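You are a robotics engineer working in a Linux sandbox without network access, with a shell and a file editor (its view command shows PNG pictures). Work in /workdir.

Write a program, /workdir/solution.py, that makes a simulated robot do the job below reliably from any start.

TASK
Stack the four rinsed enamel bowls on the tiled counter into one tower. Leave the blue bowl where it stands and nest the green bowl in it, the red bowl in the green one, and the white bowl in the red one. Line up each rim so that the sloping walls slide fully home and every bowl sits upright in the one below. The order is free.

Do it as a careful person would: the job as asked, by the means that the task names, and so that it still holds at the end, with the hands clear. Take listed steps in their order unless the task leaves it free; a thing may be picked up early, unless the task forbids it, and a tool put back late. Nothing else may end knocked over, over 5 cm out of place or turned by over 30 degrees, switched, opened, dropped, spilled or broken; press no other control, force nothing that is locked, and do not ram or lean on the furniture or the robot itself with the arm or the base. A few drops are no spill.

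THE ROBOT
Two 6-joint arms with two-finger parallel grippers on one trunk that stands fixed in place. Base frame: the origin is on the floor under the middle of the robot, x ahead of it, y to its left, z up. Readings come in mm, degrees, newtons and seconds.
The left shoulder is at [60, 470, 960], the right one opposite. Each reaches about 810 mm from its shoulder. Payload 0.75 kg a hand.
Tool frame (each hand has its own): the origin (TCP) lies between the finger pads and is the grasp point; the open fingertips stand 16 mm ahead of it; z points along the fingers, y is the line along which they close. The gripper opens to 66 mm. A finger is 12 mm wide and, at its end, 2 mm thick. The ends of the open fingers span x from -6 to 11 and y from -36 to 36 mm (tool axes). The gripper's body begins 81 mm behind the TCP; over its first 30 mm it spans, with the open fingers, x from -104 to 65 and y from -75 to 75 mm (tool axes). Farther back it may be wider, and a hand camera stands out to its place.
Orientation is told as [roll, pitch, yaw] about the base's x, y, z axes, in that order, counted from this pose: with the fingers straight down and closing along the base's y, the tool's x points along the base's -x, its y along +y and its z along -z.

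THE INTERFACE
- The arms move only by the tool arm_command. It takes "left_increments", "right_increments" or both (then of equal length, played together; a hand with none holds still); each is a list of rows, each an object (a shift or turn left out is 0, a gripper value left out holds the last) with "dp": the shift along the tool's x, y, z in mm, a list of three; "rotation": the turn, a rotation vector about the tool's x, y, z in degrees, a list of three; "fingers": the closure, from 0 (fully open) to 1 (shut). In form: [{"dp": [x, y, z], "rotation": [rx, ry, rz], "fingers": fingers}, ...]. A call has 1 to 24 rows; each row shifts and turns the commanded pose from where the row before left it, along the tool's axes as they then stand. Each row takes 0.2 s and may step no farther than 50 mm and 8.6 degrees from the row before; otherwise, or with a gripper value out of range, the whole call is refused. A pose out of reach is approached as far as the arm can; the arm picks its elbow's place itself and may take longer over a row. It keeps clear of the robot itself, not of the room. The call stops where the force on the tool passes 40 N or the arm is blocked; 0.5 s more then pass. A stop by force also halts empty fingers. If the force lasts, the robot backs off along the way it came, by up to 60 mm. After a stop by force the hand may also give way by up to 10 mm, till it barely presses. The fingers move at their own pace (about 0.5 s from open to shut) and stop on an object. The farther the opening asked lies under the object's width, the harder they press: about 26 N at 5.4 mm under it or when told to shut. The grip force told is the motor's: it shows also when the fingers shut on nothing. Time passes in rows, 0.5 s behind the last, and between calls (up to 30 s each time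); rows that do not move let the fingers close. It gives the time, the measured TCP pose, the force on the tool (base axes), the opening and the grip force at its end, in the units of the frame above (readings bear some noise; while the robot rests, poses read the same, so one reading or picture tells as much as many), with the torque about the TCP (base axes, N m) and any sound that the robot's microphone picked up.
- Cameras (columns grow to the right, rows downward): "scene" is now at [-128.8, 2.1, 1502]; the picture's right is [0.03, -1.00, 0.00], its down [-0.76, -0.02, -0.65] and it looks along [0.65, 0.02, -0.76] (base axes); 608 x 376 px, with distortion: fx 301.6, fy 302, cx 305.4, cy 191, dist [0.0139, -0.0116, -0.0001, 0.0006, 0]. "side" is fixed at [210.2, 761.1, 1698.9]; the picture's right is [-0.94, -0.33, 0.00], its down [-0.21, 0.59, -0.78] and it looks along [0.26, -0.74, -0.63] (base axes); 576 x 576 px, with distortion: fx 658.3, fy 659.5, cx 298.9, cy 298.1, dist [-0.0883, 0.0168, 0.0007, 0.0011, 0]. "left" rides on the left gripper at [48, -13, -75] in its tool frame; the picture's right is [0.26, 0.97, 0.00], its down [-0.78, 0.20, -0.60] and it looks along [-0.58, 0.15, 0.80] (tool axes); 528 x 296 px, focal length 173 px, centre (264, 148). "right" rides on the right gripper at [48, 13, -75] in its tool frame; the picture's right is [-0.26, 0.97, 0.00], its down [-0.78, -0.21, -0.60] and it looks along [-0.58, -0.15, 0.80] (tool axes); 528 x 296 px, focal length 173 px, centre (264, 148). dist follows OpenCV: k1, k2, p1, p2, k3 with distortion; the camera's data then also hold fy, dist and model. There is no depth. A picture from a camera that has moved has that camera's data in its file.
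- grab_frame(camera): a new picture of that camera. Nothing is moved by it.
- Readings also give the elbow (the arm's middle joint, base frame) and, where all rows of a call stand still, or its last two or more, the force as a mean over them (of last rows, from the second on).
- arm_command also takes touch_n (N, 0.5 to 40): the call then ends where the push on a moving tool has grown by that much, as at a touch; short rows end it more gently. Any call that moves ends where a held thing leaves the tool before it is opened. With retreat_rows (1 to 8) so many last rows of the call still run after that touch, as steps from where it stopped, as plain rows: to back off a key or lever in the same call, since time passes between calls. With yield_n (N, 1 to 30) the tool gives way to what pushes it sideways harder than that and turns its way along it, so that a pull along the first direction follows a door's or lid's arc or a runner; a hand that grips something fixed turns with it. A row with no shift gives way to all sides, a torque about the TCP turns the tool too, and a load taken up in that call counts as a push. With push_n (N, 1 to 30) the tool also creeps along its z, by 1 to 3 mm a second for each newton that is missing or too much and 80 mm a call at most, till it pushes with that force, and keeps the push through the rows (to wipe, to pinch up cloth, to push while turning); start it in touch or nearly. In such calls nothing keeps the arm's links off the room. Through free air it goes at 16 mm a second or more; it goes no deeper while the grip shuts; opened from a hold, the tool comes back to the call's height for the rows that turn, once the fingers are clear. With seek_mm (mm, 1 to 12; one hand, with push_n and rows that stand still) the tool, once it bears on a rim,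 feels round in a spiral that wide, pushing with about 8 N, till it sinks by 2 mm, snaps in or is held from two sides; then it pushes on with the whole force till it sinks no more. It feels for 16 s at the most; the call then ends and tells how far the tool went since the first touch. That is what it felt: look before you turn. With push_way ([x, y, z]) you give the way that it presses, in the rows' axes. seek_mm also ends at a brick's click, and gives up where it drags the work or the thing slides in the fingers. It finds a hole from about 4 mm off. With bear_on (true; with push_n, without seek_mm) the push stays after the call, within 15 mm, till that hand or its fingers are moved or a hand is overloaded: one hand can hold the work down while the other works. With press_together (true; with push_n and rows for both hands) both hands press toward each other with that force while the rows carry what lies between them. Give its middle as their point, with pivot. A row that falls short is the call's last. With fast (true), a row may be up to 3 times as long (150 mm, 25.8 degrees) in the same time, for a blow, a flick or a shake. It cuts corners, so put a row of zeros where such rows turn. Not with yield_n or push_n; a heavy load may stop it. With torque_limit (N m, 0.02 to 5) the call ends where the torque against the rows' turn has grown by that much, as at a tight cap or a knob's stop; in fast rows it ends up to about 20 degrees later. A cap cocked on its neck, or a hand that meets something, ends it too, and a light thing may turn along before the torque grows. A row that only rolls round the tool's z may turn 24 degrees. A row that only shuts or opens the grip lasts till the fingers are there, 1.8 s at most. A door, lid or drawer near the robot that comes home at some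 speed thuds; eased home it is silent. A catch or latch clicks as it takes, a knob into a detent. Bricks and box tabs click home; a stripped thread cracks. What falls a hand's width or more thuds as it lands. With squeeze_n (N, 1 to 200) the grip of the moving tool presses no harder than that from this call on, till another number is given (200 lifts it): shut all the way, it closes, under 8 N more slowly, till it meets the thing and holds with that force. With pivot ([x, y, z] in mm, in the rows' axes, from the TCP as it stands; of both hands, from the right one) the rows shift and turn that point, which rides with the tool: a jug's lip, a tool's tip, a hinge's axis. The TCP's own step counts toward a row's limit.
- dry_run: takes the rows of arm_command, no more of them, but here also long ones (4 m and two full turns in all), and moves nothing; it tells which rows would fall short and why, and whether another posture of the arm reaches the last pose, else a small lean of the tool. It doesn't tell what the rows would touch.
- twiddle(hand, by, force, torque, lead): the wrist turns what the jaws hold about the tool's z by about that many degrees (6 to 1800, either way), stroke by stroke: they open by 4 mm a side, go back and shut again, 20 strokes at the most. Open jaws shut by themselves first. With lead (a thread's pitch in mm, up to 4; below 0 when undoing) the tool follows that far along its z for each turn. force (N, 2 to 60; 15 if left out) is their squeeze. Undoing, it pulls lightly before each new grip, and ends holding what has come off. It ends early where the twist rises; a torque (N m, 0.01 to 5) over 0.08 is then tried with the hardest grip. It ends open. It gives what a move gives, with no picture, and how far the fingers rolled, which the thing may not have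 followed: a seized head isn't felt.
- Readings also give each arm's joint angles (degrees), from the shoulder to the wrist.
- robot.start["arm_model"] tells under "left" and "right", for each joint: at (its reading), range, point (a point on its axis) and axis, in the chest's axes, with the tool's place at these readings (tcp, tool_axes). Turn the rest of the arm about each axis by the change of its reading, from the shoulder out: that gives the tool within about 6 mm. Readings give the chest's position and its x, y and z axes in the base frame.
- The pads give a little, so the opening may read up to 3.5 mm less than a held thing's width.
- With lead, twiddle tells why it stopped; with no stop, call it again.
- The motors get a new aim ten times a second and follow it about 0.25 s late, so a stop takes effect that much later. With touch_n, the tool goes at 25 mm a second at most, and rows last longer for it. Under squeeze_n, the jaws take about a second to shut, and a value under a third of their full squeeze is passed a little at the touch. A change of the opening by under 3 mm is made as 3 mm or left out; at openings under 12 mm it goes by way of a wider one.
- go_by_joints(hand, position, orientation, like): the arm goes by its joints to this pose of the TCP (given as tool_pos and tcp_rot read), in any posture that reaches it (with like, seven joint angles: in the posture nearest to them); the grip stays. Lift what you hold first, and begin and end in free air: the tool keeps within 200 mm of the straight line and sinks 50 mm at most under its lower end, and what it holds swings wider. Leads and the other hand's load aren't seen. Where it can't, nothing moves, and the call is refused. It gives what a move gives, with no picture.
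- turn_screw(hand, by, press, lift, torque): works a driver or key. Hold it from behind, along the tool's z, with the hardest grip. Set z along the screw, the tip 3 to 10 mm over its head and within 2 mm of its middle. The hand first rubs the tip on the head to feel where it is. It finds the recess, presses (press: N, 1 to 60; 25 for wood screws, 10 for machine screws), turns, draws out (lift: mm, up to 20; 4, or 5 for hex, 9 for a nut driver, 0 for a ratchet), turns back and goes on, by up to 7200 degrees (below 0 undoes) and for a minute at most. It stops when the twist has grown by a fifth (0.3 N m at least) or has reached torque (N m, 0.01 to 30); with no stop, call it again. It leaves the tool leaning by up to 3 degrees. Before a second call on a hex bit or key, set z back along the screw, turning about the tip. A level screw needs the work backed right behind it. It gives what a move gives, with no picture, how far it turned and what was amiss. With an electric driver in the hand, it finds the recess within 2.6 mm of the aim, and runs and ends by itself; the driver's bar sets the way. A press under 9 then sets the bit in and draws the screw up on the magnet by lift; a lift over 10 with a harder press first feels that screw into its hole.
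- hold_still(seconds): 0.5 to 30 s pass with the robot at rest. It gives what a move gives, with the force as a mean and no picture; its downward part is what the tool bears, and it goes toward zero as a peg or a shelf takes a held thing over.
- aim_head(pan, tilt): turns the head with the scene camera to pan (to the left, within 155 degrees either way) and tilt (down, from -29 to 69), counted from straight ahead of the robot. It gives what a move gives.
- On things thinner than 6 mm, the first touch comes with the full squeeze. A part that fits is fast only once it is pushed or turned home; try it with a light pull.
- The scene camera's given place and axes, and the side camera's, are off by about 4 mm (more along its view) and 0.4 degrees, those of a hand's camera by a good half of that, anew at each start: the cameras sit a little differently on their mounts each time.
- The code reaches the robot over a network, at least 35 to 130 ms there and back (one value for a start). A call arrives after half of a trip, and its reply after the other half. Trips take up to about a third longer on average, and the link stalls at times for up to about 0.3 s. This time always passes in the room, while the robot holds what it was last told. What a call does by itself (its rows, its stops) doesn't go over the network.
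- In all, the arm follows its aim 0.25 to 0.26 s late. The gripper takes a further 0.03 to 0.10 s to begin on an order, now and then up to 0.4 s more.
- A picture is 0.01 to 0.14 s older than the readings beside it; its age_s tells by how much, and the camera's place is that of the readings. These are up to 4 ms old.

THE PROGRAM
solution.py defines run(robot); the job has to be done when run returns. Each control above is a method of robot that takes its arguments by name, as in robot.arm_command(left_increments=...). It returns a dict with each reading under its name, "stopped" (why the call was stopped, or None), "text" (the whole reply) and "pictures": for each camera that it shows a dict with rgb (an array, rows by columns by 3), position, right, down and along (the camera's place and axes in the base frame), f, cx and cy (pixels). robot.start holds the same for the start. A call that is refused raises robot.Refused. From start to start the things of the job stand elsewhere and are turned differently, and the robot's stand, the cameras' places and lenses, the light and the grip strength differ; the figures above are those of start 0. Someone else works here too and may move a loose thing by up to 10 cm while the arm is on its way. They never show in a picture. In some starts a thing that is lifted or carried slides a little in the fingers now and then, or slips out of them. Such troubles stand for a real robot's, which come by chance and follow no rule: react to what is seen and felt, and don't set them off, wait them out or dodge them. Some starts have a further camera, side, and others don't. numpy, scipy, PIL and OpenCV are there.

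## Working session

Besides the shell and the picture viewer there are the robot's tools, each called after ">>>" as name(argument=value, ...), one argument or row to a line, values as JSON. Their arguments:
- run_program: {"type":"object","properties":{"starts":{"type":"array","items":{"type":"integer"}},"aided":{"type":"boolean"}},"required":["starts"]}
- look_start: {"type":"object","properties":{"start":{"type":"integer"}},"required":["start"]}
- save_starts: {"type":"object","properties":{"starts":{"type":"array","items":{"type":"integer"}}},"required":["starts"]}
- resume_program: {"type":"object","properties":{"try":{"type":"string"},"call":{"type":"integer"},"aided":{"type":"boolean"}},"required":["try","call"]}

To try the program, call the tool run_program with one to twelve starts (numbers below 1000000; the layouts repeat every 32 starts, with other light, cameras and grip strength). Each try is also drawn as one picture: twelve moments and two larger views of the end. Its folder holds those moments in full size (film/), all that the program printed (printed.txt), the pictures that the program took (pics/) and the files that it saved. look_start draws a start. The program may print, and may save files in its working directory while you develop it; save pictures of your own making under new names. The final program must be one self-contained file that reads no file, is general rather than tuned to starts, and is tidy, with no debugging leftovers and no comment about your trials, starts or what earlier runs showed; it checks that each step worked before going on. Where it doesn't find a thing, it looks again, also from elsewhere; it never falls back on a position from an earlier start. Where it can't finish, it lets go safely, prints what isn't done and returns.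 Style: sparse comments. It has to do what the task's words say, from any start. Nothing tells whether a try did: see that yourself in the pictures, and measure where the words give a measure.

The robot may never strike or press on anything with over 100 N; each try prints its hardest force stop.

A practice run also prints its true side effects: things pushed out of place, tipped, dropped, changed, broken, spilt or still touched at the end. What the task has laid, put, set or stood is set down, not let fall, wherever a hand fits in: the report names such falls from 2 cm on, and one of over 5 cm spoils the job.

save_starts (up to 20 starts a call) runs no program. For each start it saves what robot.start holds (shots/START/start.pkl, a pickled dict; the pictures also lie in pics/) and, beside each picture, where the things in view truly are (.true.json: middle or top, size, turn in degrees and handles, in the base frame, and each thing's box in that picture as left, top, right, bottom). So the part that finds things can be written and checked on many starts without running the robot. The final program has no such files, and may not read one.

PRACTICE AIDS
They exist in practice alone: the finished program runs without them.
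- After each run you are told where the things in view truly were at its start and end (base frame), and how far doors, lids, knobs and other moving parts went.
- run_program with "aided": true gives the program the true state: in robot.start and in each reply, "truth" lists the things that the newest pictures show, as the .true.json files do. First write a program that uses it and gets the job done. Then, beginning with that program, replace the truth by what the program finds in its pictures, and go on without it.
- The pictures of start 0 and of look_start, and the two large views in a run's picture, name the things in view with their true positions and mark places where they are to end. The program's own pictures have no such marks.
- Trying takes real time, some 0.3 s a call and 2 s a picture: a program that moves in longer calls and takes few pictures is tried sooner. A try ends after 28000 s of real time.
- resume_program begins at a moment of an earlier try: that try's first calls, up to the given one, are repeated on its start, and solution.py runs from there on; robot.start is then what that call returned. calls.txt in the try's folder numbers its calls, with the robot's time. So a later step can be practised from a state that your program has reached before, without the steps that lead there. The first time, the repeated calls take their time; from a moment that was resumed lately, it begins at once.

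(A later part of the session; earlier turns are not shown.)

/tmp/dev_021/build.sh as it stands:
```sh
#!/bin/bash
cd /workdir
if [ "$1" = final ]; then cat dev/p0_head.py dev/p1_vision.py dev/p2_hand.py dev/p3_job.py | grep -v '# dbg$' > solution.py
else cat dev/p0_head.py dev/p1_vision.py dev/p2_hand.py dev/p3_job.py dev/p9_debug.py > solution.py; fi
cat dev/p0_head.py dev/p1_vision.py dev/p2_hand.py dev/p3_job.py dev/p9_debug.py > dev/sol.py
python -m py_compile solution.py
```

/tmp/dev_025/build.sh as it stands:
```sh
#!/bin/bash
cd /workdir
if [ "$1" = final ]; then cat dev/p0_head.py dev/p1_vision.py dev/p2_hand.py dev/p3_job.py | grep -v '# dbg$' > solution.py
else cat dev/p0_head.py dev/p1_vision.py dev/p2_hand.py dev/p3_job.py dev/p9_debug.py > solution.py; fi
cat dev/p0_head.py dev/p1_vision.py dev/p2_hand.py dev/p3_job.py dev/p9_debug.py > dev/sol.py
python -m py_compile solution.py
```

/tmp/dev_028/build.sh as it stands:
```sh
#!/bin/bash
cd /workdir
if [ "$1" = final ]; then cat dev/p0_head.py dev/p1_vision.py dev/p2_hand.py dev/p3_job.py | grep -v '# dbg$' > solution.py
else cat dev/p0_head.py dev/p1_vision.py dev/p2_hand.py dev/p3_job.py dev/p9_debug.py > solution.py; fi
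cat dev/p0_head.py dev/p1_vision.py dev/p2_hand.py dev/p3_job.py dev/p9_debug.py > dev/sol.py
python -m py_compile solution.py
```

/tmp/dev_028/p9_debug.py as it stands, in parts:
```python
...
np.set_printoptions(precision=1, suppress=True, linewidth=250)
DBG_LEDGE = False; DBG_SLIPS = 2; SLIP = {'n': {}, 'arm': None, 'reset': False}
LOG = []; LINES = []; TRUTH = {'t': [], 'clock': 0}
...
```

>>> run_program(
  starts=[36,68,100,46,47,49],
  aided=true,
)

```text
start 36: the program ran to its end; ended at 152 s after 108 calls; force stops 0; side effects: none; picture: runs/030_start36/film.png
truly, at the start (base frame, mm): enamel bowl middle [499.0, -215.0, 951.0], turned 78.0 degrees; enamel bowl top [532.0, 0.0, 924.0], turned -86.0 degrees; enamel bowl middle [589.0, 256.0, 951.0], turned 125.0 degrees; enamel bowl top [499.0, -217.0, 924.0], turned 78.0 degrees; enamel bowl middle [541.0, -481.0, 951.0], turned -118.0 degrees; enamel bowl top [590.0, 254.0, 924.0], turned 125.0 degrees; stove oven dial middle [340.0, 658.0, 833.0], turned to 0.0 degrees (shut 0.0, open 260.0); enamel bowl middle [532.0, -2.0, 951.0], turned -86.0 degrees
truly, at the end (base frame, mm): enamel bowl middle [532.0, -7.0, 966.0], turned 90.0 degrees; enamel bowl top [532.0, -9.0, 924.0], turned -70.0 degrees; enamel bowl middle [532.0, -7.0, 981.0], turned 90.0 degrees; enamel bowl top [532.0, -9.0, 939.0], turned 90.0 degrees; enamel bowl middle [535.0, -11.0, 999.0], turned -70.0 degrees; enamel bowl top [532.0, -9.0, 954.0], turned 90.0 degrees; pink dish cloth middle [337.0, -734.0, 921.0], its own corners [[233.0, -636.0, 921.0], [237.0, -833.0, 921.0], [436.0, -829.0, 921.0], [431.0, -632.0, 921.0]], 100% lying open; stove oven dial middle [340.0, 658.0, 833.0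], turned to 0.0 degrees (shut 0.0, open 260.0)
truly, parts that move: stove oven dial turns from 0 (shut) to 260 (open) degrees: 0 at the start, 0 to 0 on the way, 0 at the end; stove front right knob turns from 0 (shut) to 160 (open) degrees: 0 at the start, 0 to 0 on the way, 0 at the end; left hot plate heat dial turns from 210 (shut) to 0 (open) degrees: 210 at the start, 210 to 210 on the way, 210 at the end; blender speed dial turns from 0 (shut) to 110 (open) degrees: 0 at the start, 0 to 0 on the way, 0 at the end; right hot plate heat dial turns from 210 (shut) to 0 (open) degrees: 210 at the start, 210 to 210 on the way, 210 at the end; dish cabinet right drawer slides from 0 (shut) to 312 (open) mm: 0 at the start, 0 to 0 on the way, 0 at the end; dish cabinet left drawer slides from 0 (shut) to 312 (open) mm: 0 at the start, 0 to 0 on the way, 0 at the end
Setback: stopped in row 1 (left hand): the held thing left the tool; the commanded pose is now the measured one.
All four bowls are nested.

start 68: the program ran to its end; ended at 346 s after 275 calls; force stops 0; side effects: enamel bowl was pushed out of place; picture: runs/030_start68/film.png
truly, at the start (base frame, mm): enamel bowl middle [499.0, -215.0, 951.0], turned 78.0 degrees; enamel bowl top [532.0, 0.0, 924.0], turned -86.0 degrees; enamel bowl middle [589.0, 256.0, 951.0], turned 125.0 degrees; enamel bowl top [499.0, -217.0, 924.0], turned 78.0 degrees; enamel bowl middle [541.0, -481.0, 951.0], turned -118.0 degrees; enamel bowl top [590.0, 254.0, 924.0], turned 125.0 degrees; enamel bowl middle [532.0, -2.0, 951.0], turned -86.0 degrees; left hot plate heat dial middle [689.0, -160.0, 959.0], turned to 210.0 degrees (shut 210.0, open 0.0)
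truly, at the end (base frame, mm): enamel bowl middle [540.0, 138.0, 966.0], turned -180.0 degrees; enamel bowl top [543.0, 138.0, 924.0], turned -100.0 degrees; enamel bowl middle [541.0, 140.0, 981.0], turned 140.0 degrees; enamel bowl top [543.0, 138.0, 939.0], turned -180.0 degrees; enamel bowl middle [542.0, 136.0, 996.0], turned -100.0 degrees; enamel bowl top [543.0, 138.0, 954.0], turned 140.0 degrees; pink dish cloth middle [337.0, -734.0, 921.0], its own corners [[233.0, -636.0, 921.0], [237.0, -833.0, 921.0], [436.0, -829.0, 921.0], [431.0, -632.0, 921.0]], 100% lying open; stove oven dial middle [340.0, 657.0, 833.0], turned to 0.0 degrees (shut 0.0, open 260.0)
truly, parts that move: left hot plate heat dial turns from 210 (shut) to 0 (open) degrees: 210 at the start, 210 to 210 on the way, 210 at the end; stove oven dial turns from 0 (shut) to 260 (open) degrees: 0 at the start, 0 to 0 on the way, 0 at the end; stove front right knob turns from 0 (shut) to 160 (open) degrees: 0 at the start, 0 to 0 on the way, 0 at the end; blender speed dial turns from 0 (shut) to 110 (open) degrees: 0 at the start, 0 to 0 on the way, 0 at the end; right hot plate heat dial turns from 210 (shut) to 0 (open) degrees: 210 at the start, 210 to 210 on the way, 210 at the end; dish cabinet right drawer slides from 0 (shut) to 312 (open) mm: 0 at the start, 0 to 0 on the way, 0 at the end; dish cabinet left drawer slides from 0 (shut) to 312 (open) mm: 0 at the start, 0 to 0 on the way, 0 at the end
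Setback: stopped in row 2 (right hand): the held thing left the tool; the commanded pose is now the measured one.
Setback: the green bowl slid in the fingers.
Setback: the white bowl slid in the fingers.
Setback: stopped in row 1 (left hand): the held thing left the tool; the commanded pose is now the measured one.
Setback: the white bowl slipped out.
Setback: stopped in row 1 (left hand): the held thing left the tool; the commanded pose is now the measured one.
All four bowls are nested.

start 100: the program ran to its end; ended at 227 s after 162 calls; force stops 0; side effects: none; picture: runs/030_start100/film.png
truly, at the start (base frame, mm): enamel bowl middle [499.0, -215.0, 951.0], turned 78.0 degrees; enamel bowl top [532.0, 0.0, 924.0], turned -86.0 degrees; enamel bowl middle [589.0, 256.0, 951.0], turned 125.0 degrees; enamel bowl top [499.0, -217.0, 924.0], turned 78.0 degrees; enamel bowl middle [541.0, -481.0, 951.0], turned -118.0 degrees; enamel bowl middle [532.0, -2.0, 951.0], turned -86.0 degrees; stove oven dial middle [340.0, 657.0, 833.0], turned to 0.0 degrees (shut 0.0, open 260.0); left hot plate heat dial middle [689.0, -160.0, 959.0], turned to 210.0 degrees (shut 210.0, open 0.0)
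truly, at the end (base frame, mm): enamel bowl middle [532.0, 5.0, 966.0], turned 132.0 degrees; enamel bowl top [533.0, 3.0, 924.0], turned -68.0 degrees; enamel bowl middle [532.0, 5.0, 981.0], turned 132.0 degrees; enamel bowl top [533.0, 3.0, 939.0], turned 132.0 degrees; enamel bowl middle [534.0, -1.0, 999.0], turned -68.0 degrees; enamel bowl top [533.0, 3.0, 954.0], turned 132.0 degrees; pink dish cloth middle [337.0, -734.0, 921.0], its own corners [[233.0, -636.0, 921.0], [237.0, -833.0, 921.0], [436.0, -829.0, 921.0], [431.0, -632.0, 921.0]], 100% lying open; stove oven dial middle [340.0, 657.0, 833.0], turned to 0.0 degrees (shut 0.0, open 260.0); stove front right knob middle [341.0, 814.0, 833.0], turned to 0.0 degrees (shut 0.0, open 160.0)
truly, parts that move: stove oven dial turns from 0 (shut) to 260 (open) degrees: 0 at the start, 0 to 0 on the way, 0 at the end; left hot plate heat dial turns from 210 (shut) to 0 (open) degrees: 210 at the start, 210 to 210 on the way, 210 at the end; stove front right knob turns from 0 (shut) to 160 (open) degrees: 0 at the start, 0 to 0 on the way, 0 at the end; blender speed dial turns from 0 (shut) to 110 (open) degrees: 0 at the start, 0 to 0 on the way, 0 at the end; right hot plate heat dial turns from 210 (shut) to 0 (open) degrees: 210 at the start, 210 to 210 on the way, 210 at the end; dish cabinet right drawer slides from 0 (shut) to 312 (open) mm: 0 at the start, 0 to 0 on the way, 0 at the end; dish cabinet left drawer slides from 0 (shut) to 312 (open) mm: 0 at the start, 0 to 0 on the way, 0 at the end
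Setback: stopped in row 7 (left hand): the held thing left the tool; the commanded pose is now the measured one.
Setback: stopped in row 7 (right hand): the held thing left the tool; the commanded pose is now the measured one.
All four bowls are nested.

start 46: the program ran to its end; ended at 370 s after 258 calls; force stops 0; side effects: none; picture: runs/030_start46/film.png
truly, at the start (base frame, mm): enamel bowl middle [450.0, -223.0, 951.0], turned -88.0 degrees; enamel bowl top [469.0, 73.0, 924.0], turned 102.0 degrees; enamel bowl middle [525.0, 270.0, 951.0], turned -82.0 degrees; enamel bowl top [450.0, -221.0, 924.0], turned -88.0 degrees; enamel bowl middle [394.0, -406.0, 951.0], turned 85.0 degrees; enamel bowl top [525.0, 272.0, 924.0], turned -82.0 degrees; enamel bowl middle [469.0, 75.0, 951.0], turned 102.0 degrees; left hot plate heat dial middle [639.0, -160.0, 959.0], turned to 210.0 degrees (shut 210.0, open 0.0); blender speed dial middle [662.0, 150.0, 975.0], turned to 0.0 degrees (shut 0.0, open 110.0); right hot plate heat dial middle [638.0, -380.0, 959.0], turned to 210.0 degrees (shut 210.0, open 0.0)
truly, at the end (base frame, mm): enamel bowl middle [450.0, 89.0, 966.0], turned -17.0 degrees; enamel bowl top [447.0, 89.0, 924.0], turned 103.0 degrees; enamel bowl middle [447.0, 87.0, 981.0], turned -97.0 degrees; enamel bowl top [447.0, 89.0, 939.0], turned -17.0 degrees; enamel bowl middle [447.0, 92.0, 997.0], turned 103.0 degrees; enamel bowl top [447.0, 89.0, 954.0], turned -97.0 degrees; pink dish cloth middle [287.0, -734.0, 921.0], its own corners [[183.0, -636.0, 921.0], [187.0, -833.0, 921.0], [386.0, -829.0, 921.0], [381.0, -632.0, 921.0]], 100% lying open; stove oven dial middle [290.0, 657.0, 833.0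], turned to 0.0 degrees (shut 0.0, open 260.0); stove front right knob middle [291.0, 814.0, 833.0], turned to 0.0 degrees (shut 0.0, open 160.0); right hot plate heat dial middle [638.0, -380.0, 959.0], turned to 210.0 degrees (shut 210.0, open 0.0)
truly, parts that move: left hot plate heat dial turns from 210 (shut) to 0 (open) degrees: 210 at the start, 210 to 210 on the way, 210 at the end; blender speed dial turns from 0 (shut) to 110 (open) degrees: 0 at the start, 0 to 0 on the way, 0 at the end; right hot plate heat dial turns from 210 (shut) to 0 (open) degrees: 210 at the start, 210 to 210 on the way, 210 at the end; stove oven dial turns from 0 (shut) to 260 (open) degrees: 0 at the start, 0 to 0 on the way, 0 at the end; stove front right knob turns from 0 (shut) to 160 (open) degrees: 0 at the start, 0 to 0 on the way, 0 at the end; dish cabinet left drawer slides from 0 (shut) to 312 (open) mm: 0 at the start, 0 to 0 on the way, 0 at the end; dish cabinet right drawer slides from 0 (shut) to 312 (open) mm: 0 at the start, 0 to 0 on the way, 0 at the end
Setback: no firm grip on the red bowl.
Setback: stopped in row 9 (right hand): the held thing left the tool; the commanded pose is now the measured one.
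Setback: the white bowl is not seen standing where it was.
Setback: no firm grip on the white bowl.
All four bowls are nested.

start 47: the program ran to its end; ended at 243 s after 178 calls; force stops 0; side effects: none; picture: runs/030_start47/film.png
truly, at the start (base frame, mm): enamel bowl middle [438.0, -226.0, 951.0], turned 100.0 degrees; enamel bowl top [529.0, 51.0, 924.0], turned 74.0 degrees; enamel bowl middle [423.0, 326.0, 951.0], turned -112.0 degrees; enamel bowl top [438.0, -228.0, 924.0], turned 100.0 degrees; enamel bowl middle [439.0, -449.0, 951.0], turned 170.0 degrees; enamel bowl top [424.0, 328.0, 924.0], turned -112.0 degrees; stove oven dial middle [290.0, 657.0, 833.0], turned to 0.0 degrees (shut 0.0, open 260.0); enamel bowl middle [530.0, 53.0, 951.0], turned 74.0 degrees; left hot plate heat dial middle [639.0, -160.0, 959.0], turned to 210.0 degrees (shut 210.0, open 0.0)
truly, at the end (base frame, mm): enamel bowl middle [531.0, 52.0, 966.0], turned 176.0 degrees; enamel bowl top [533.0, 52.0, 924.0], turned 96.0 degrees; enamel bowl middle [533.0, 50.0, 981.0], turned -104.0 degrees; enamel bowl top [533.0, 52.0, 939.0], turned 176.0 degrees; enamel bowl middle [532.0, 51.0, 998.0], turned -144.0 degrees; enamel bowl top [533.0, 52.0, 954.0], turned -104.0 degrees; pink dish cloth middle [287.0, -734.0, 921.0], its own corners [[183.0, -636.0, 921.0], [187.0, -833.0, 921.0], [386.0, -829.0, 921.0], [381.0, -632.0, 921.0]], 100% lying open; stove oven dial middle [290.0, 657.0, 833.0], turned to 0.0 degrees (shut 0.0, open 260.0); stove front right knob middle [291.0, 814.0, 833.0], turned to 0.0 degrees (shut 0.0, open 160.0); right hot plate heat dial middle [638.0, -380.0, 959.0], turned to 210.0 degrees (shut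 210.0, open 0.0)
truly, parts that move: stove oven dial turns from 0 (shut) to 260 (open) degrees: 0 at the start, 0 to 0 on the way, 0 at the end; left hot plate heat dial turns from 210 (shut) to 0 (open) degrees: 210 at the start, 210 to 210 on the way, 210 at the end; right hot plate heat dial turns from 210 (shut) to 0 (open) degrees: 210 at the start, 210 to 210 on the way, 210 at the end; stove front right knob turns from 0 (shut) to 160 (open) degrees: 0 at the start, 0 to 0 on the way, 0 at the end; blender speed dial turns from 0 (shut) to 110 (open) degrees: 0 at the start, 0 to 0 on the way, 0 at the end; dish cabinet right drawer slides from 0 (shut) to 312 (open) mm: 0 at the start, 0 to 0 on the way, 0 at the end; dish cabinet left drawer slides from 0 (shut) to 312 (open) mm: 0 at the start, 0 to 0 on the way, 0 at the end
Setback: stopped in row 1 (left hand): the held thing left the tool; the commanded pose is now the measured one.
Setback: stopped in row 1 (right hand): the held thing left the tool; the commanded pose is now the measured one.
All four bowls are nested.

start 49: the program ran to its end; ended at 250 s after 201 calls; force stops 0; side effects: none; picture: runs/030_start49/film.png
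truly, at the start (base frame, mm): enamel bowl middle [522.0, -200.0, 951.0], turned 32.0 degrees; enamel bowl top [641.0, 76.0, 924.0], turned -87.0 degrees; enamel bowl middle [604.0, 309.0, 951.0], turned 112.0 degrees; enamel bowl top [520.0, -201.0, 924.0], turned 32.0 degrees; enamel bowl middle [540.0, -433.0, 951.0], turned 17.0 degrees; enamel bowl top [605.0, 307.0, 924.0], turned 112.0 degrees; stove oven dial middle [390.0, 657.0, 833.0], turned to 0.0 degrees (shut 0.0, open 260.0)
truly, at the end (base frame, mm): enamel bowl middle [626.0, 83.0, 966.0], turned 66.0 degrees; enamel bowl top [625.0, 81.0, 924.0], turned -94.0 degrees; enamel bowl middle [626.0, 83.0, 981.0], turned 66.0 degrees; enamel bowl top [625.0, 81.0, 939.0], turned 66.0 degrees; enamel bowl middle [629.0, 82.0, 1000.0], turned 27.0 degrees; enamel bowl top [625.0, 81.0, 954.0], turned 66.0 degrees; pink dish cloth middle [387.0, -734.0, 921.0], its own corners [[283.0, -636.0, 921.0], [287.0, -833.0, 921.0], [486.0, -829.0, 921.0], [481.0, -632.0, 921.0]], 100% lying open; stove oven dial middle [390.0, 657.0, 833.0], turned to 0.0 degrees (shut 0.0, open 260.0); stove front right knob middle [391.0, 814.0, 833.0], turned to 0.0 degrees (shut 0.0, open 160.0)
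truly, parts that move: stove oven dial turns from 0 (shut) to 260 (open) degrees: 0 at the start, 0 to 0 on the way, 0 at the end; stove front right knob turns from 0 (shut) to 160 (open) degrees: 0 at the start, 0 to 0 on the way, 0 at the end; left hot plate heat dial turns from 210 (shut) to 0 (open) degrees: 210 at the start, 210 to 210 on the way, 210 at the end; right hot plate heat dial turns from 210 (shut) to 0 (open) degrees: 210 at the start, 210 to 210 on the way, 210 at the end; dish cabinet right drawer slides from 0 (shut) to 312 (open) mm: 0 at the start, 0 to 0 on the way, 0 at the end; blender speed dial turns from 0 (shut) to 110 (open) degrees: 0 at the start, 0 to 0 on the way, 0 at the end; dish cabinet left drawer slides from 0 (shut) to 312 (open) mm: 0 at the start, 0 to 0 on the way, 0 at the end
Setback: stopped in row 2 (left hand): the held thing left the tool; the commanded pose is now the measured one.
Setback: no firm grip on the white bowl.
All four bowls are nested.
```

```bash
cd /workdir && for r in runs/030_*; do echo "== $r"; grep -E "GAUGE|RESEAT" $r/notes.txt | cut -c1-190; done
```

```text
== runs/030_start100
 47.8 GAUGE green 12 rise 7.3 tilt 7.3 [ 2.4 -6.9] TRUE (533,-1,981 t0 y6) (533,1,1000 t6 y6)
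 51.9 RESEAT left 43
 93.3 GAUGE green 21 rise 2.9 tilt 1.6 [-0.1 -1.6] TRUE (536,2,981 t0 y7) (536,2,996 t0 y7)
131.1 GAUGE red 31 rise 11.4 tilt 21.7 [  4.5 -20.7] TRUE (539,2,981 t0 y4) (539,2,996 t0 y4) (537,12,1024 t20 y4)
135.2 RESEAT left 50
180.0 GAUGE red 40 rise 0.4 tilt 1.1 [ 0.5 -0.9] TRUE (532,3,981 t0 y11) (532,3,996 t0 y11) (532,3,1011 t0 y11)
222.6 GAUGE white 50 rise 4.2 tilt 3.0 [0.3 3. ] TRUE (533,3,981 t0 y12) (533,3,996 t0 y12) (533,3,1011 t0 y12) (533,1,1029 t4 y12)
== runs/030_start36
 56.5 GAUGE green 13 rise 1.2 tilt 1.3 [-0.3 -1.2] TRUE (533,0,981 t0 y9) (533,-0,996 t0 y9)
 97.6 GAUGE red 25 rise 3.8 tilt 4.6 [-3.7 -2.7] TRUE (533,0,981 t0 y9) (533,-0,996 t0 y9) (535,1,1015 t5 y9)
147.3 GAUGE white 38 rise 1.1 tilt 1.4 [0.5 1.4] TRUE (532,-9,981 t0 y10) (532,-9,996 t0 y10) (532,-9,1011 t0 y10) (534,-9,1029 t4 y10)
== runs/030_start46
 61.7 GAUGE green 14 rise 2.2 tilt 1.4 [-1.4  0.3] TRUE (462,60,981 t0 y9) (463,59,998 t3 y9)
116.8 GAUGE red 29 rise 12.9 tilt 16.1 [13.1  9. ] TRUE (465,74,981 t0 y20) (466,73,998 t2 y20) (460,68,1027 t14 y34)
120.5 RESEAT left 35
152.2 GAUGE red 36 rise 10.3 tilt 13.6 [11.8  6.5] TRUE (455,70,981 t0 y17) (456,70,997 t2 y17) (450,65,1025 t13 y25)
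155.8 RESEAT right 50
189.2 GAUGE red 43 rise -0.4 tilt 1.8 [ 1.8 -0.3] TRUE (452,70,981 t0 y20) (452,70,996 t0 y20) (452,69,1012 t2 y20)
260.8 GAUGE white 60 rise 14.6 tilt 37.2 [-16.7  30.3] TRUE (449,72,981 t0 y19) (450,72,996 t0 y19) (449,71,1011 t0 y19) (459,55,1045 t39 y11)
264.8 RESEAT right 43
287.8 GAUGE white 65 rise 14.8 tilt 37.2 [-17.   30.2] TRUE (449,72,981 t0 y19) (450,72,996 t0 y19) (449,71,1011 t0 y19) (459,55,1045 t39 y11)
292.1 RESEAT right 43
327.9 GAUGE white 72 rise 12.6 tilt 13.4 [-13.3  -0.7] TRUE (448,81,981 t0 y21) (449,81,996 t0 y21) (448,81,1011 t0 y21) (455,79,1039 t14 y11)
332.1 RESEAT left 35
366.2 GAUGE white 79 rise 1.2 tilt 3.3 [ 0.7 -3.2] TRUE (447,90,981 t0 y23) (448,90,996 t0 y23) (447,89,1011 t0 y23) (447,90,1027 t1 y23)
== runs/030_start47
 76.7 GAUGE green 18 rise 0.6 tilt 1.3 [-0.2 -1.3] TRUE (528,51,981 t0 y34) (528,51,996 t0 y34)
116.3 GAUGE red 30 rise 10.2 tilt 9.4 [-1.6 -9.3] TRUE (530,50,981 t0 y0) (529,49,996 t0 y0) (532,53,1018 t10 y38)
120.2 RESEAT left 43
160.6 GAUGE red 39 rise 5.7 tilt 3.5 [-3.2  1.5] TRUE (533,49,981 t0 y8) (532,49,996 t0 y8) (535,48,1014 t4 y9)
203.1 GAUGE white 51 rise 12.0 tilt 23.4 [-7.1 21.6] TRUE (533,48,981 t0 y8) (533,49,996 t0 y8) (533,48,1011 t0 y8) (540,37,1042 t24 y14)
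207.4 RESEAT right 50
239.3 GAUGE white 58 rise -0.5 tilt 2.2 [ 1.5 -1.6] TRUE (533,52,981 t0 y16) (533,52,996 t0 y16) (534,52,1011 t0 y16) (534,52,1028 t2 y16)
== runs/030_start49
 74.4 GAUGE green 19 rise 1.1 tilt 1.4 [-1.2  0.8] TRUE (641,78,981 t0 y1) (642,79,997 t2 y1)
136.7 GAUGE red 36 rise 0.0 tilt 1.1 [1.1 0.1] TRUE (642,81,981 t0 y1) (642,81,996 t0 y1) (642,81,1011 t0 y1)
210.6 GAUGE white 57 rise 10.3 tilt 13.2 [ -6.9 -11.1] TRUE (640,81,981 t0 y4) (640,81,996 t0 y4) (640,81,1011 t0 y4) (643,87,1037 t13 y8)
214.3 RESEAT left 50
246.6 GAUGE white 64 rise 4.8 tilt 4.8 [-4.8 -0.1] TRUE (625,81,981 t0 y26) (625,81,996 t0 y26) (625,81,1011 t0 y26) (627,81,1030 t5 y27)
== runs/030_start68
144.0 GAUGE green 35 rise 0.7 tilt 0.9 [-0.3  0.9] TRUE (539,113,981 t0 y20) (539,114,996 t1 y20)
191.4 GAUGE red 48 rise 0.0 tilt 0.3 [-0.2  0.1] TRUE (537,119,981 t0 y21) (537,119,996 t0 y21) (537,120,1011 t0 y21)
342.5 GAUGE white 88 rise 2.5 tilt 0.8 [0.8 0. ] TRUE (542,138,981 t0 y20) (542,138,996 t0 y20) (543,139,1011 t0 y20) (542,138,1026 t0 y20)
```

```bash
cd /workdir && grep -v -E 'stage|  look' runs/030_start68/notes.txt | cut -c1-200 | head -130
```

```text
  9.2 survey blue [526.3  -3.8 981. ] 0.75
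  9.2 survey green [ 499.8 -220.4  981. ] 0.88
  9.2 survey red [591. 250. 981.] 0.93
  9.2 survey white [ 541.9 -483.6  981. ] 0.99
  9.2 plans ['1.1', '1000.0'] 2 -1.0
  9.2 PLAN green right lean 42 dist 659 relay None front 380.0
 20.1 grip green az 76 miss [ 1.8 -2.7 -0.4] d 377 J [-51.8  35.7 -88.4]
 21.3 pinch gap 3.1
 22.5 tower check 0.00
 25.0 SLIPTEST green row 3 from [ 498.9 -186.5 1064.3] az 77 tower [526.3  -3.8 981. ] front 380.0
 28.3 tower check 0.81
 30.3 STOP [ 514.6 -116.  1076.9] 0.0 26.1 [-5.0, -6.1, -2.7]
 30.3 TROUBLE stopped in row 2 (right hand): the held thing left the tool; the commanded pose is now the measured one
 38.2 survey blue [539.  110.9 981. ] 0.74
 38.2 survey green [513.5 -39.1 981. ] 0.89
 38.2 survey red [591.5 252.9 981. ] 0.86
 38.2 survey white [ 541.6 -483.7  981. ] 0.99
 38.2 plans ['13.2', '38.9'] 170 1.0
 38.2 PLAN green right lean 36 dist 557 relay [458. -80. 981.] front 380.0
 50.7 grip green az 76 miss [ 3.9 -2.   0.3] d 510 J [-39.   54.2 -93.9]
 51.9 pinch gap 3.4
 53.1 TROUBLE the green bowl slid in the fingers
 57.3 set down lag [ 1.   0.1 12. ] 2.126277880942439
 65.4 survey blue [539.4 111.2 981. ] 0.74
 65.4 survey green [520.6 -36.  981. ] 0.88
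 65.4 survey red [591.6 253.8 981. ] 0.86
 65.4 survey white [ 542.1 -483.6  981. ] 0.99
 65.4 plans ['13.4', '46.2'] 172 1.0
 65.4 PLAN green right lean 37 dist 557 relay [458. -80. 981.] front 380.0
 78.3 grip green az 75 miss [ 0.  -1.3 -0.8] d 515 J [-39.8  55.6 -93.7]
 79.5 pinch gap 3.1
 80.8 tower check 0.00
 82.2 SLIPTEST green row 2 from [ 516.7  -22.7 1061. ] az 75 tower [539.4 111.2 981. ] front 380.0
 85.0 tower check 0.00
 92.4 set down lag [ 2.1  1.1 13.4] -11.189755670767568
100.1 survey blue [539.4 111.2 981. ] 0.74
100.1 survey green [452.2 -83.6 981. ] 0.88
100.1 survey red [591.6 253.4 981. ] 0.86
100.1 survey white [ 541.6 -484.   981. ] 0.99
100.1 plans ['13.5', '0.6'] 2 -1.0
100.1 PLAN green left lean 44 dist 599 relay None front 380.0
110.7 grip green az -109 miss [3.3 1.  1. ] d 529 J [ -28.6   40.  -122.4]
111.9 pinch gap 3.1
113.1 tower check 0.00
117.9 tower check 0.02
124.9 SEAT green az -63 [ 2.2  0.6 12.7] tilt 4.2 [-2.3  3.5] give [-1.7  1.9] lag [ 4.5 -0.1 16.9] [5.3, -9.6, 14.7] TRUE (540,114,980 t0 y32) (540,114,1009 t2 y20)
131.6 SEAT green az -63 [ 1.4 -0.2  0.4] tilt 1.4 [-1.2  0.7] give [-0.5  1.2] lag [ 1.3 -0.7  7. ] [7.4, -12.6, 11.3] TRUE (539,114,980 t0 y20) (539,114,997 t1 y20)
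140.3 survey blue [553.  115.2 981. ] 0.05
140.3 survey green [564.  113.6 981. ] 0.98
140.3 survey red [591.7 253.7 981. ] 0.85
140.3 survey white [ 541.6 -484.   981. ] 0.99
140.3 survey nested green [539.9 110.2 996. ] 0.98
144.0 GAUGE green 35 rise 0.7 tilt 0.9 [-0.3  0.9] TRUE (539,113,981 t0 y20) (539,114,996 t1 y20)
148.5 survey green [539.4 110.2 996. ] 0.98
148.5 survey red [591.7 253.7 981. ] 0.85
148.5 survey white [ 542.1 -483.9  981. ] 0.99
148.5 plans ['1000.0', '0.7'] 2 -1.0
148.5 PLAN red left lean 35 dist 599 relay None front 380.0
158.5 grip red az -68 miss [ 0.8  1.9 -0.2] d 453 J [ -24.9   41.2 -116.9]
159.7 pinch gap 3.4
160.9 tower check 0.00
162.6 SLIPTEST red row 1 from [ 601.9  262.2 1071.2] az -68 tower [539.4 110.2 996. ] front 380.0
165.9 tower check 0.03
172.9 SEAT red az -63 [2.7 1.6 2.1] tilt 3.2 [-2.9 -1.3] give [-1.   1.1] lag [ 2.8  2.6 10.3] [-2.2, 1.0, 8.7] TRUE (536,117,980 t0 y22) (536,117,996 t0 y22) (537,118,1013 t3 y22)
179.6 SEAT red az -63 [ 4.8  3.3 -1. ] tilt 0.7 [-0.7  0.3] give [-0.6  0.9] lag [1.8 2.4 9.2] [3.7, -4.6, 11.7] TRUE (537,119,980 t0 y22) (537,119,996 t0 y22) (537,120,1011 t0 y22)
188.1 survey green [532.3 118.2 996. ] 0.16
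188.1 survey red [584.  125.6 981. ] 0.93
188.1 survey white [ 541.4 -484.3  981. ] 0.99
188.1 survey nested red [ 538.9  118.2 1011. ] 0.95
191.4 GAUGE red 48 rise 0.0 tilt 0.3 [-0.2  0.1] TRUE (537,119,981 t0 y21) (537,119,996 t0 y21) (537,120,1011 t0 y21)
195.8 survey red [ 539.4  117.2 1011. ] 0.95
195.8 survey white [ 541.6 -484.   981. ] 0.99
195.8 plans ['16.6', '1000.0'] 184 2.2
195.8 PLAN white right lean 35 dist 539 relay [442. -90. 981.] front 380.0
206.1 grip white az 56 miss [-3.3  0.2 -1.8] d 375 J [ -21.    32.9 -131.5]
207.4 pinch gap 4.4
215.1 grip white az 32 miss [ 1.1 -3.1  0.2] d 374 J [-43.2  46.1 -83.9]
216.3 pinch gap 3.1
217.5 tower check 0.00
222.6 tower check 0.00
226.6 set down lag [ 1.2 -0.2 10.5] 0.7527749291945156
234.3 survey red [ 539.4  117.2 1011. ] 0.95
234.3 survey white [439.4 -91.2 981. ] 0.98
234.3 plans ['15.0', '0.6'] 2 -1.0
234.3 PLAN white left lean 44 dist 595 relay None front 380.0
244.8 grip white az -110 miss [ 1.8  0.8 -1. ] d 526 J [ -29.8   38.5 -121.3]
246.0 pinch gap 3.1
247.2 tower check 0.00
249.9 TROUBLE the white bowl slid in the fingers
250.9 STOP [ 463.2   -5.1 1095.7] 0.0 25.7 [-11.6, 16.5, -11.0]
250.9 TROUBLE stopped in row 1 (left hand): the held thing left the tool; the commanded pose is now the measured one
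259.1 survey red [ 542.4  125.6 1011. ] 0.96
259.1 survey white [474.7  -9.3 981. ] 0.99
259.1 plans ['17.8', '5.0'] 2 -1.0
259.1 PLAN white left lean 37 dist 593 relay None front 380.0
268.9 grip white az -69 miss [ 1.8 -0.2  0.4] d 526 J [-38.9  64.8 -83.4]
270.0 pinch gap 5.8
278.1 grip white az -83 miss [ 0.9 -1.2  0.4] d 508 J [-36.   51.8 -98. ]
279.3 pinch gap 3.1
280.5 tower check 0.00
282.2 TROUBLE the white bowl slipped out
283.1 STOP [ 461.7   55.1 1102.5] 0.0 26.1 [-1.1, 2.7, -1.9]
283.1 TROUBLE stopped in row 1 (left hand): the held thing left the tool; the commanded pose is now the measured one
291.0 survey red [ 545.6  134.4 1011. ] 0.97
291.0 survey white [463.6   6.6 981. ] 0.99
291.0 plans ['20.7', '2.3'] 2 -1.0
291.0 PLAN white left lean 35 dist 590 relay None front 380.0
301.0 grip white az -83 miss [1.3 1.7 0.2] d 491 J [-33.5  51.1 -98.9]
302.1 pinch gap 6.8
310.7 grip white az -59 miss [-0.9 -1.2  0. ] d 528 J [-37.2  71.5 -76.2]
311.9 pinch gap 3.1
313.1 tower check 0.00
314.7 SLIPTEST white row 0 from [ 469.9    8.8 1092.7] az -59 tower [ 545.6  134.4 1011. ] front 380.0
317.3 tower check 0.02
324.3 SEAT white az -63 [1.5 2.3 5.8] tilt 3.2 [-3.1 -0.7] give [-1.2  1.3] lag [ 1.4  2.5 13.1] [0.4, -0.7, 9.3] TRUE (542,139,980 t0 y22) (542,139,996 t0 y22) (542,139,1011 t0 y22) (544,139,1029 t5 
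330.9 SEAT white az -63 [3.9 1.7 1.7] tilt 1.4 [1.2 0.8] give [-1.2  1.1] lag [ 1.6  1.1 11.3] [8.0, -8.6, 13.1] TRUE (542,138,980 t0 y20) (542,138,996 t0 y20) (543,139,1011 t0 y20) (542,138,1026 t0 y
339.2 survey red [ 543.2  137.6 1011. ] 0.13
339.2 survey white [613.8 150.4 981. ] 0.77
339.2 survey nested white [ 545.6  134.4 1026. ] 0.93
342.5 GAUGE white 88 rise 2.5 tilt 0.8 [0.8 0. ] TRUE (542,138,981 t0 y20) (542,138,996 t0 y20) (543,139,1011 t0 y20) (542,138,1026 t0 y20)
```

```bash
cd /workdir && sed -n '14,22p' runs/030_start68/notes.txt | cut -c1-220; echo; grep -E "GAUGE" runs/02[1-6]_*/notes.txt | awk '{print}' | python3 -c "
import sys,re,collections
c=collections.Counter(); z=collections.Counter()
last={}
for l in sys.stdin:
    r=l.split('/')[1]; last[r]=l
for r,l in last.items():
    m=re.findall(r'\((\d+),(-?\d+),(\d+) t(\d+)',l)
    if len(m)==4:
        c[int(m[-1][3])]+=1; z[int(m[-1][2])-1026]+=1
print('final white tilt',sorted(c.items())); print('final white rise',sorted(z.items()))
"
```

```text
 23.7   look 6 green vs guess [ 0.6 -0.2 -0.3] n [1.  0.1] sup 47 tipdepth 12.7 gap 3.1 | vs true [-0.6 10.4  3.6] tilt 1 yaw 36.0
 25.0   look 7 green vs guess [ 0.6  0.3 -0.2] n [1.9 1.1] sup 48 tipdepth 12.5 gap 3.1 | vs true [2.5 9.6 4.3] tilt 2 yaw 36.0
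 25.0 SLIPTEST green row 3 from [ 498.9 -186.5 1064.3] az 77 tower [526.3  -3.8 981. ] front 380.0
 28.3   look 8 green vs guess [ -6.6  -5.4 -45.7] n [ 3.4 28.2] sup 38 tipdepth -0.1 gap 5.4 | vs true [ 3.9 23.7 -2.3] tilt 30 yaw 19.0
 28.3 tower check 0.81
 30.3 STOP [ 514.6 -116.  1076.9] 0.0 26.1 [-5.0, -6.1, -2.7]
 30.3 TROUBLE stopped in row 2 (right hand): the held thing left the tool; the commanded pose is now the measured one
 38.2 survey blue [539.  110.9 981. ] 0.74
 38.2 survey green [513.5 -39.1 981. ] 0.89

final white tilt [(0, 22), (1, 7), (2, 8), (4, 1), (6, 1)]
final white rise [(0, 23), (1, 11), (2, 3), (3, 1), (4, 1)]
```

```bash
cd /workdir && sed -i 's/DBG_SLIPS = 2/DBG_SLIPS = 0/' dev/p9_debug.py && dev/build.sh && grep -n "DBG_SLIPS =" solution.py && cp -r dev /tmp/dev_031
```

```text
952:DBG_LEDGE = False; DBG_SLIPS = 0; SLIP = {'n': {}, 'arm': None, 'reset': False}
```

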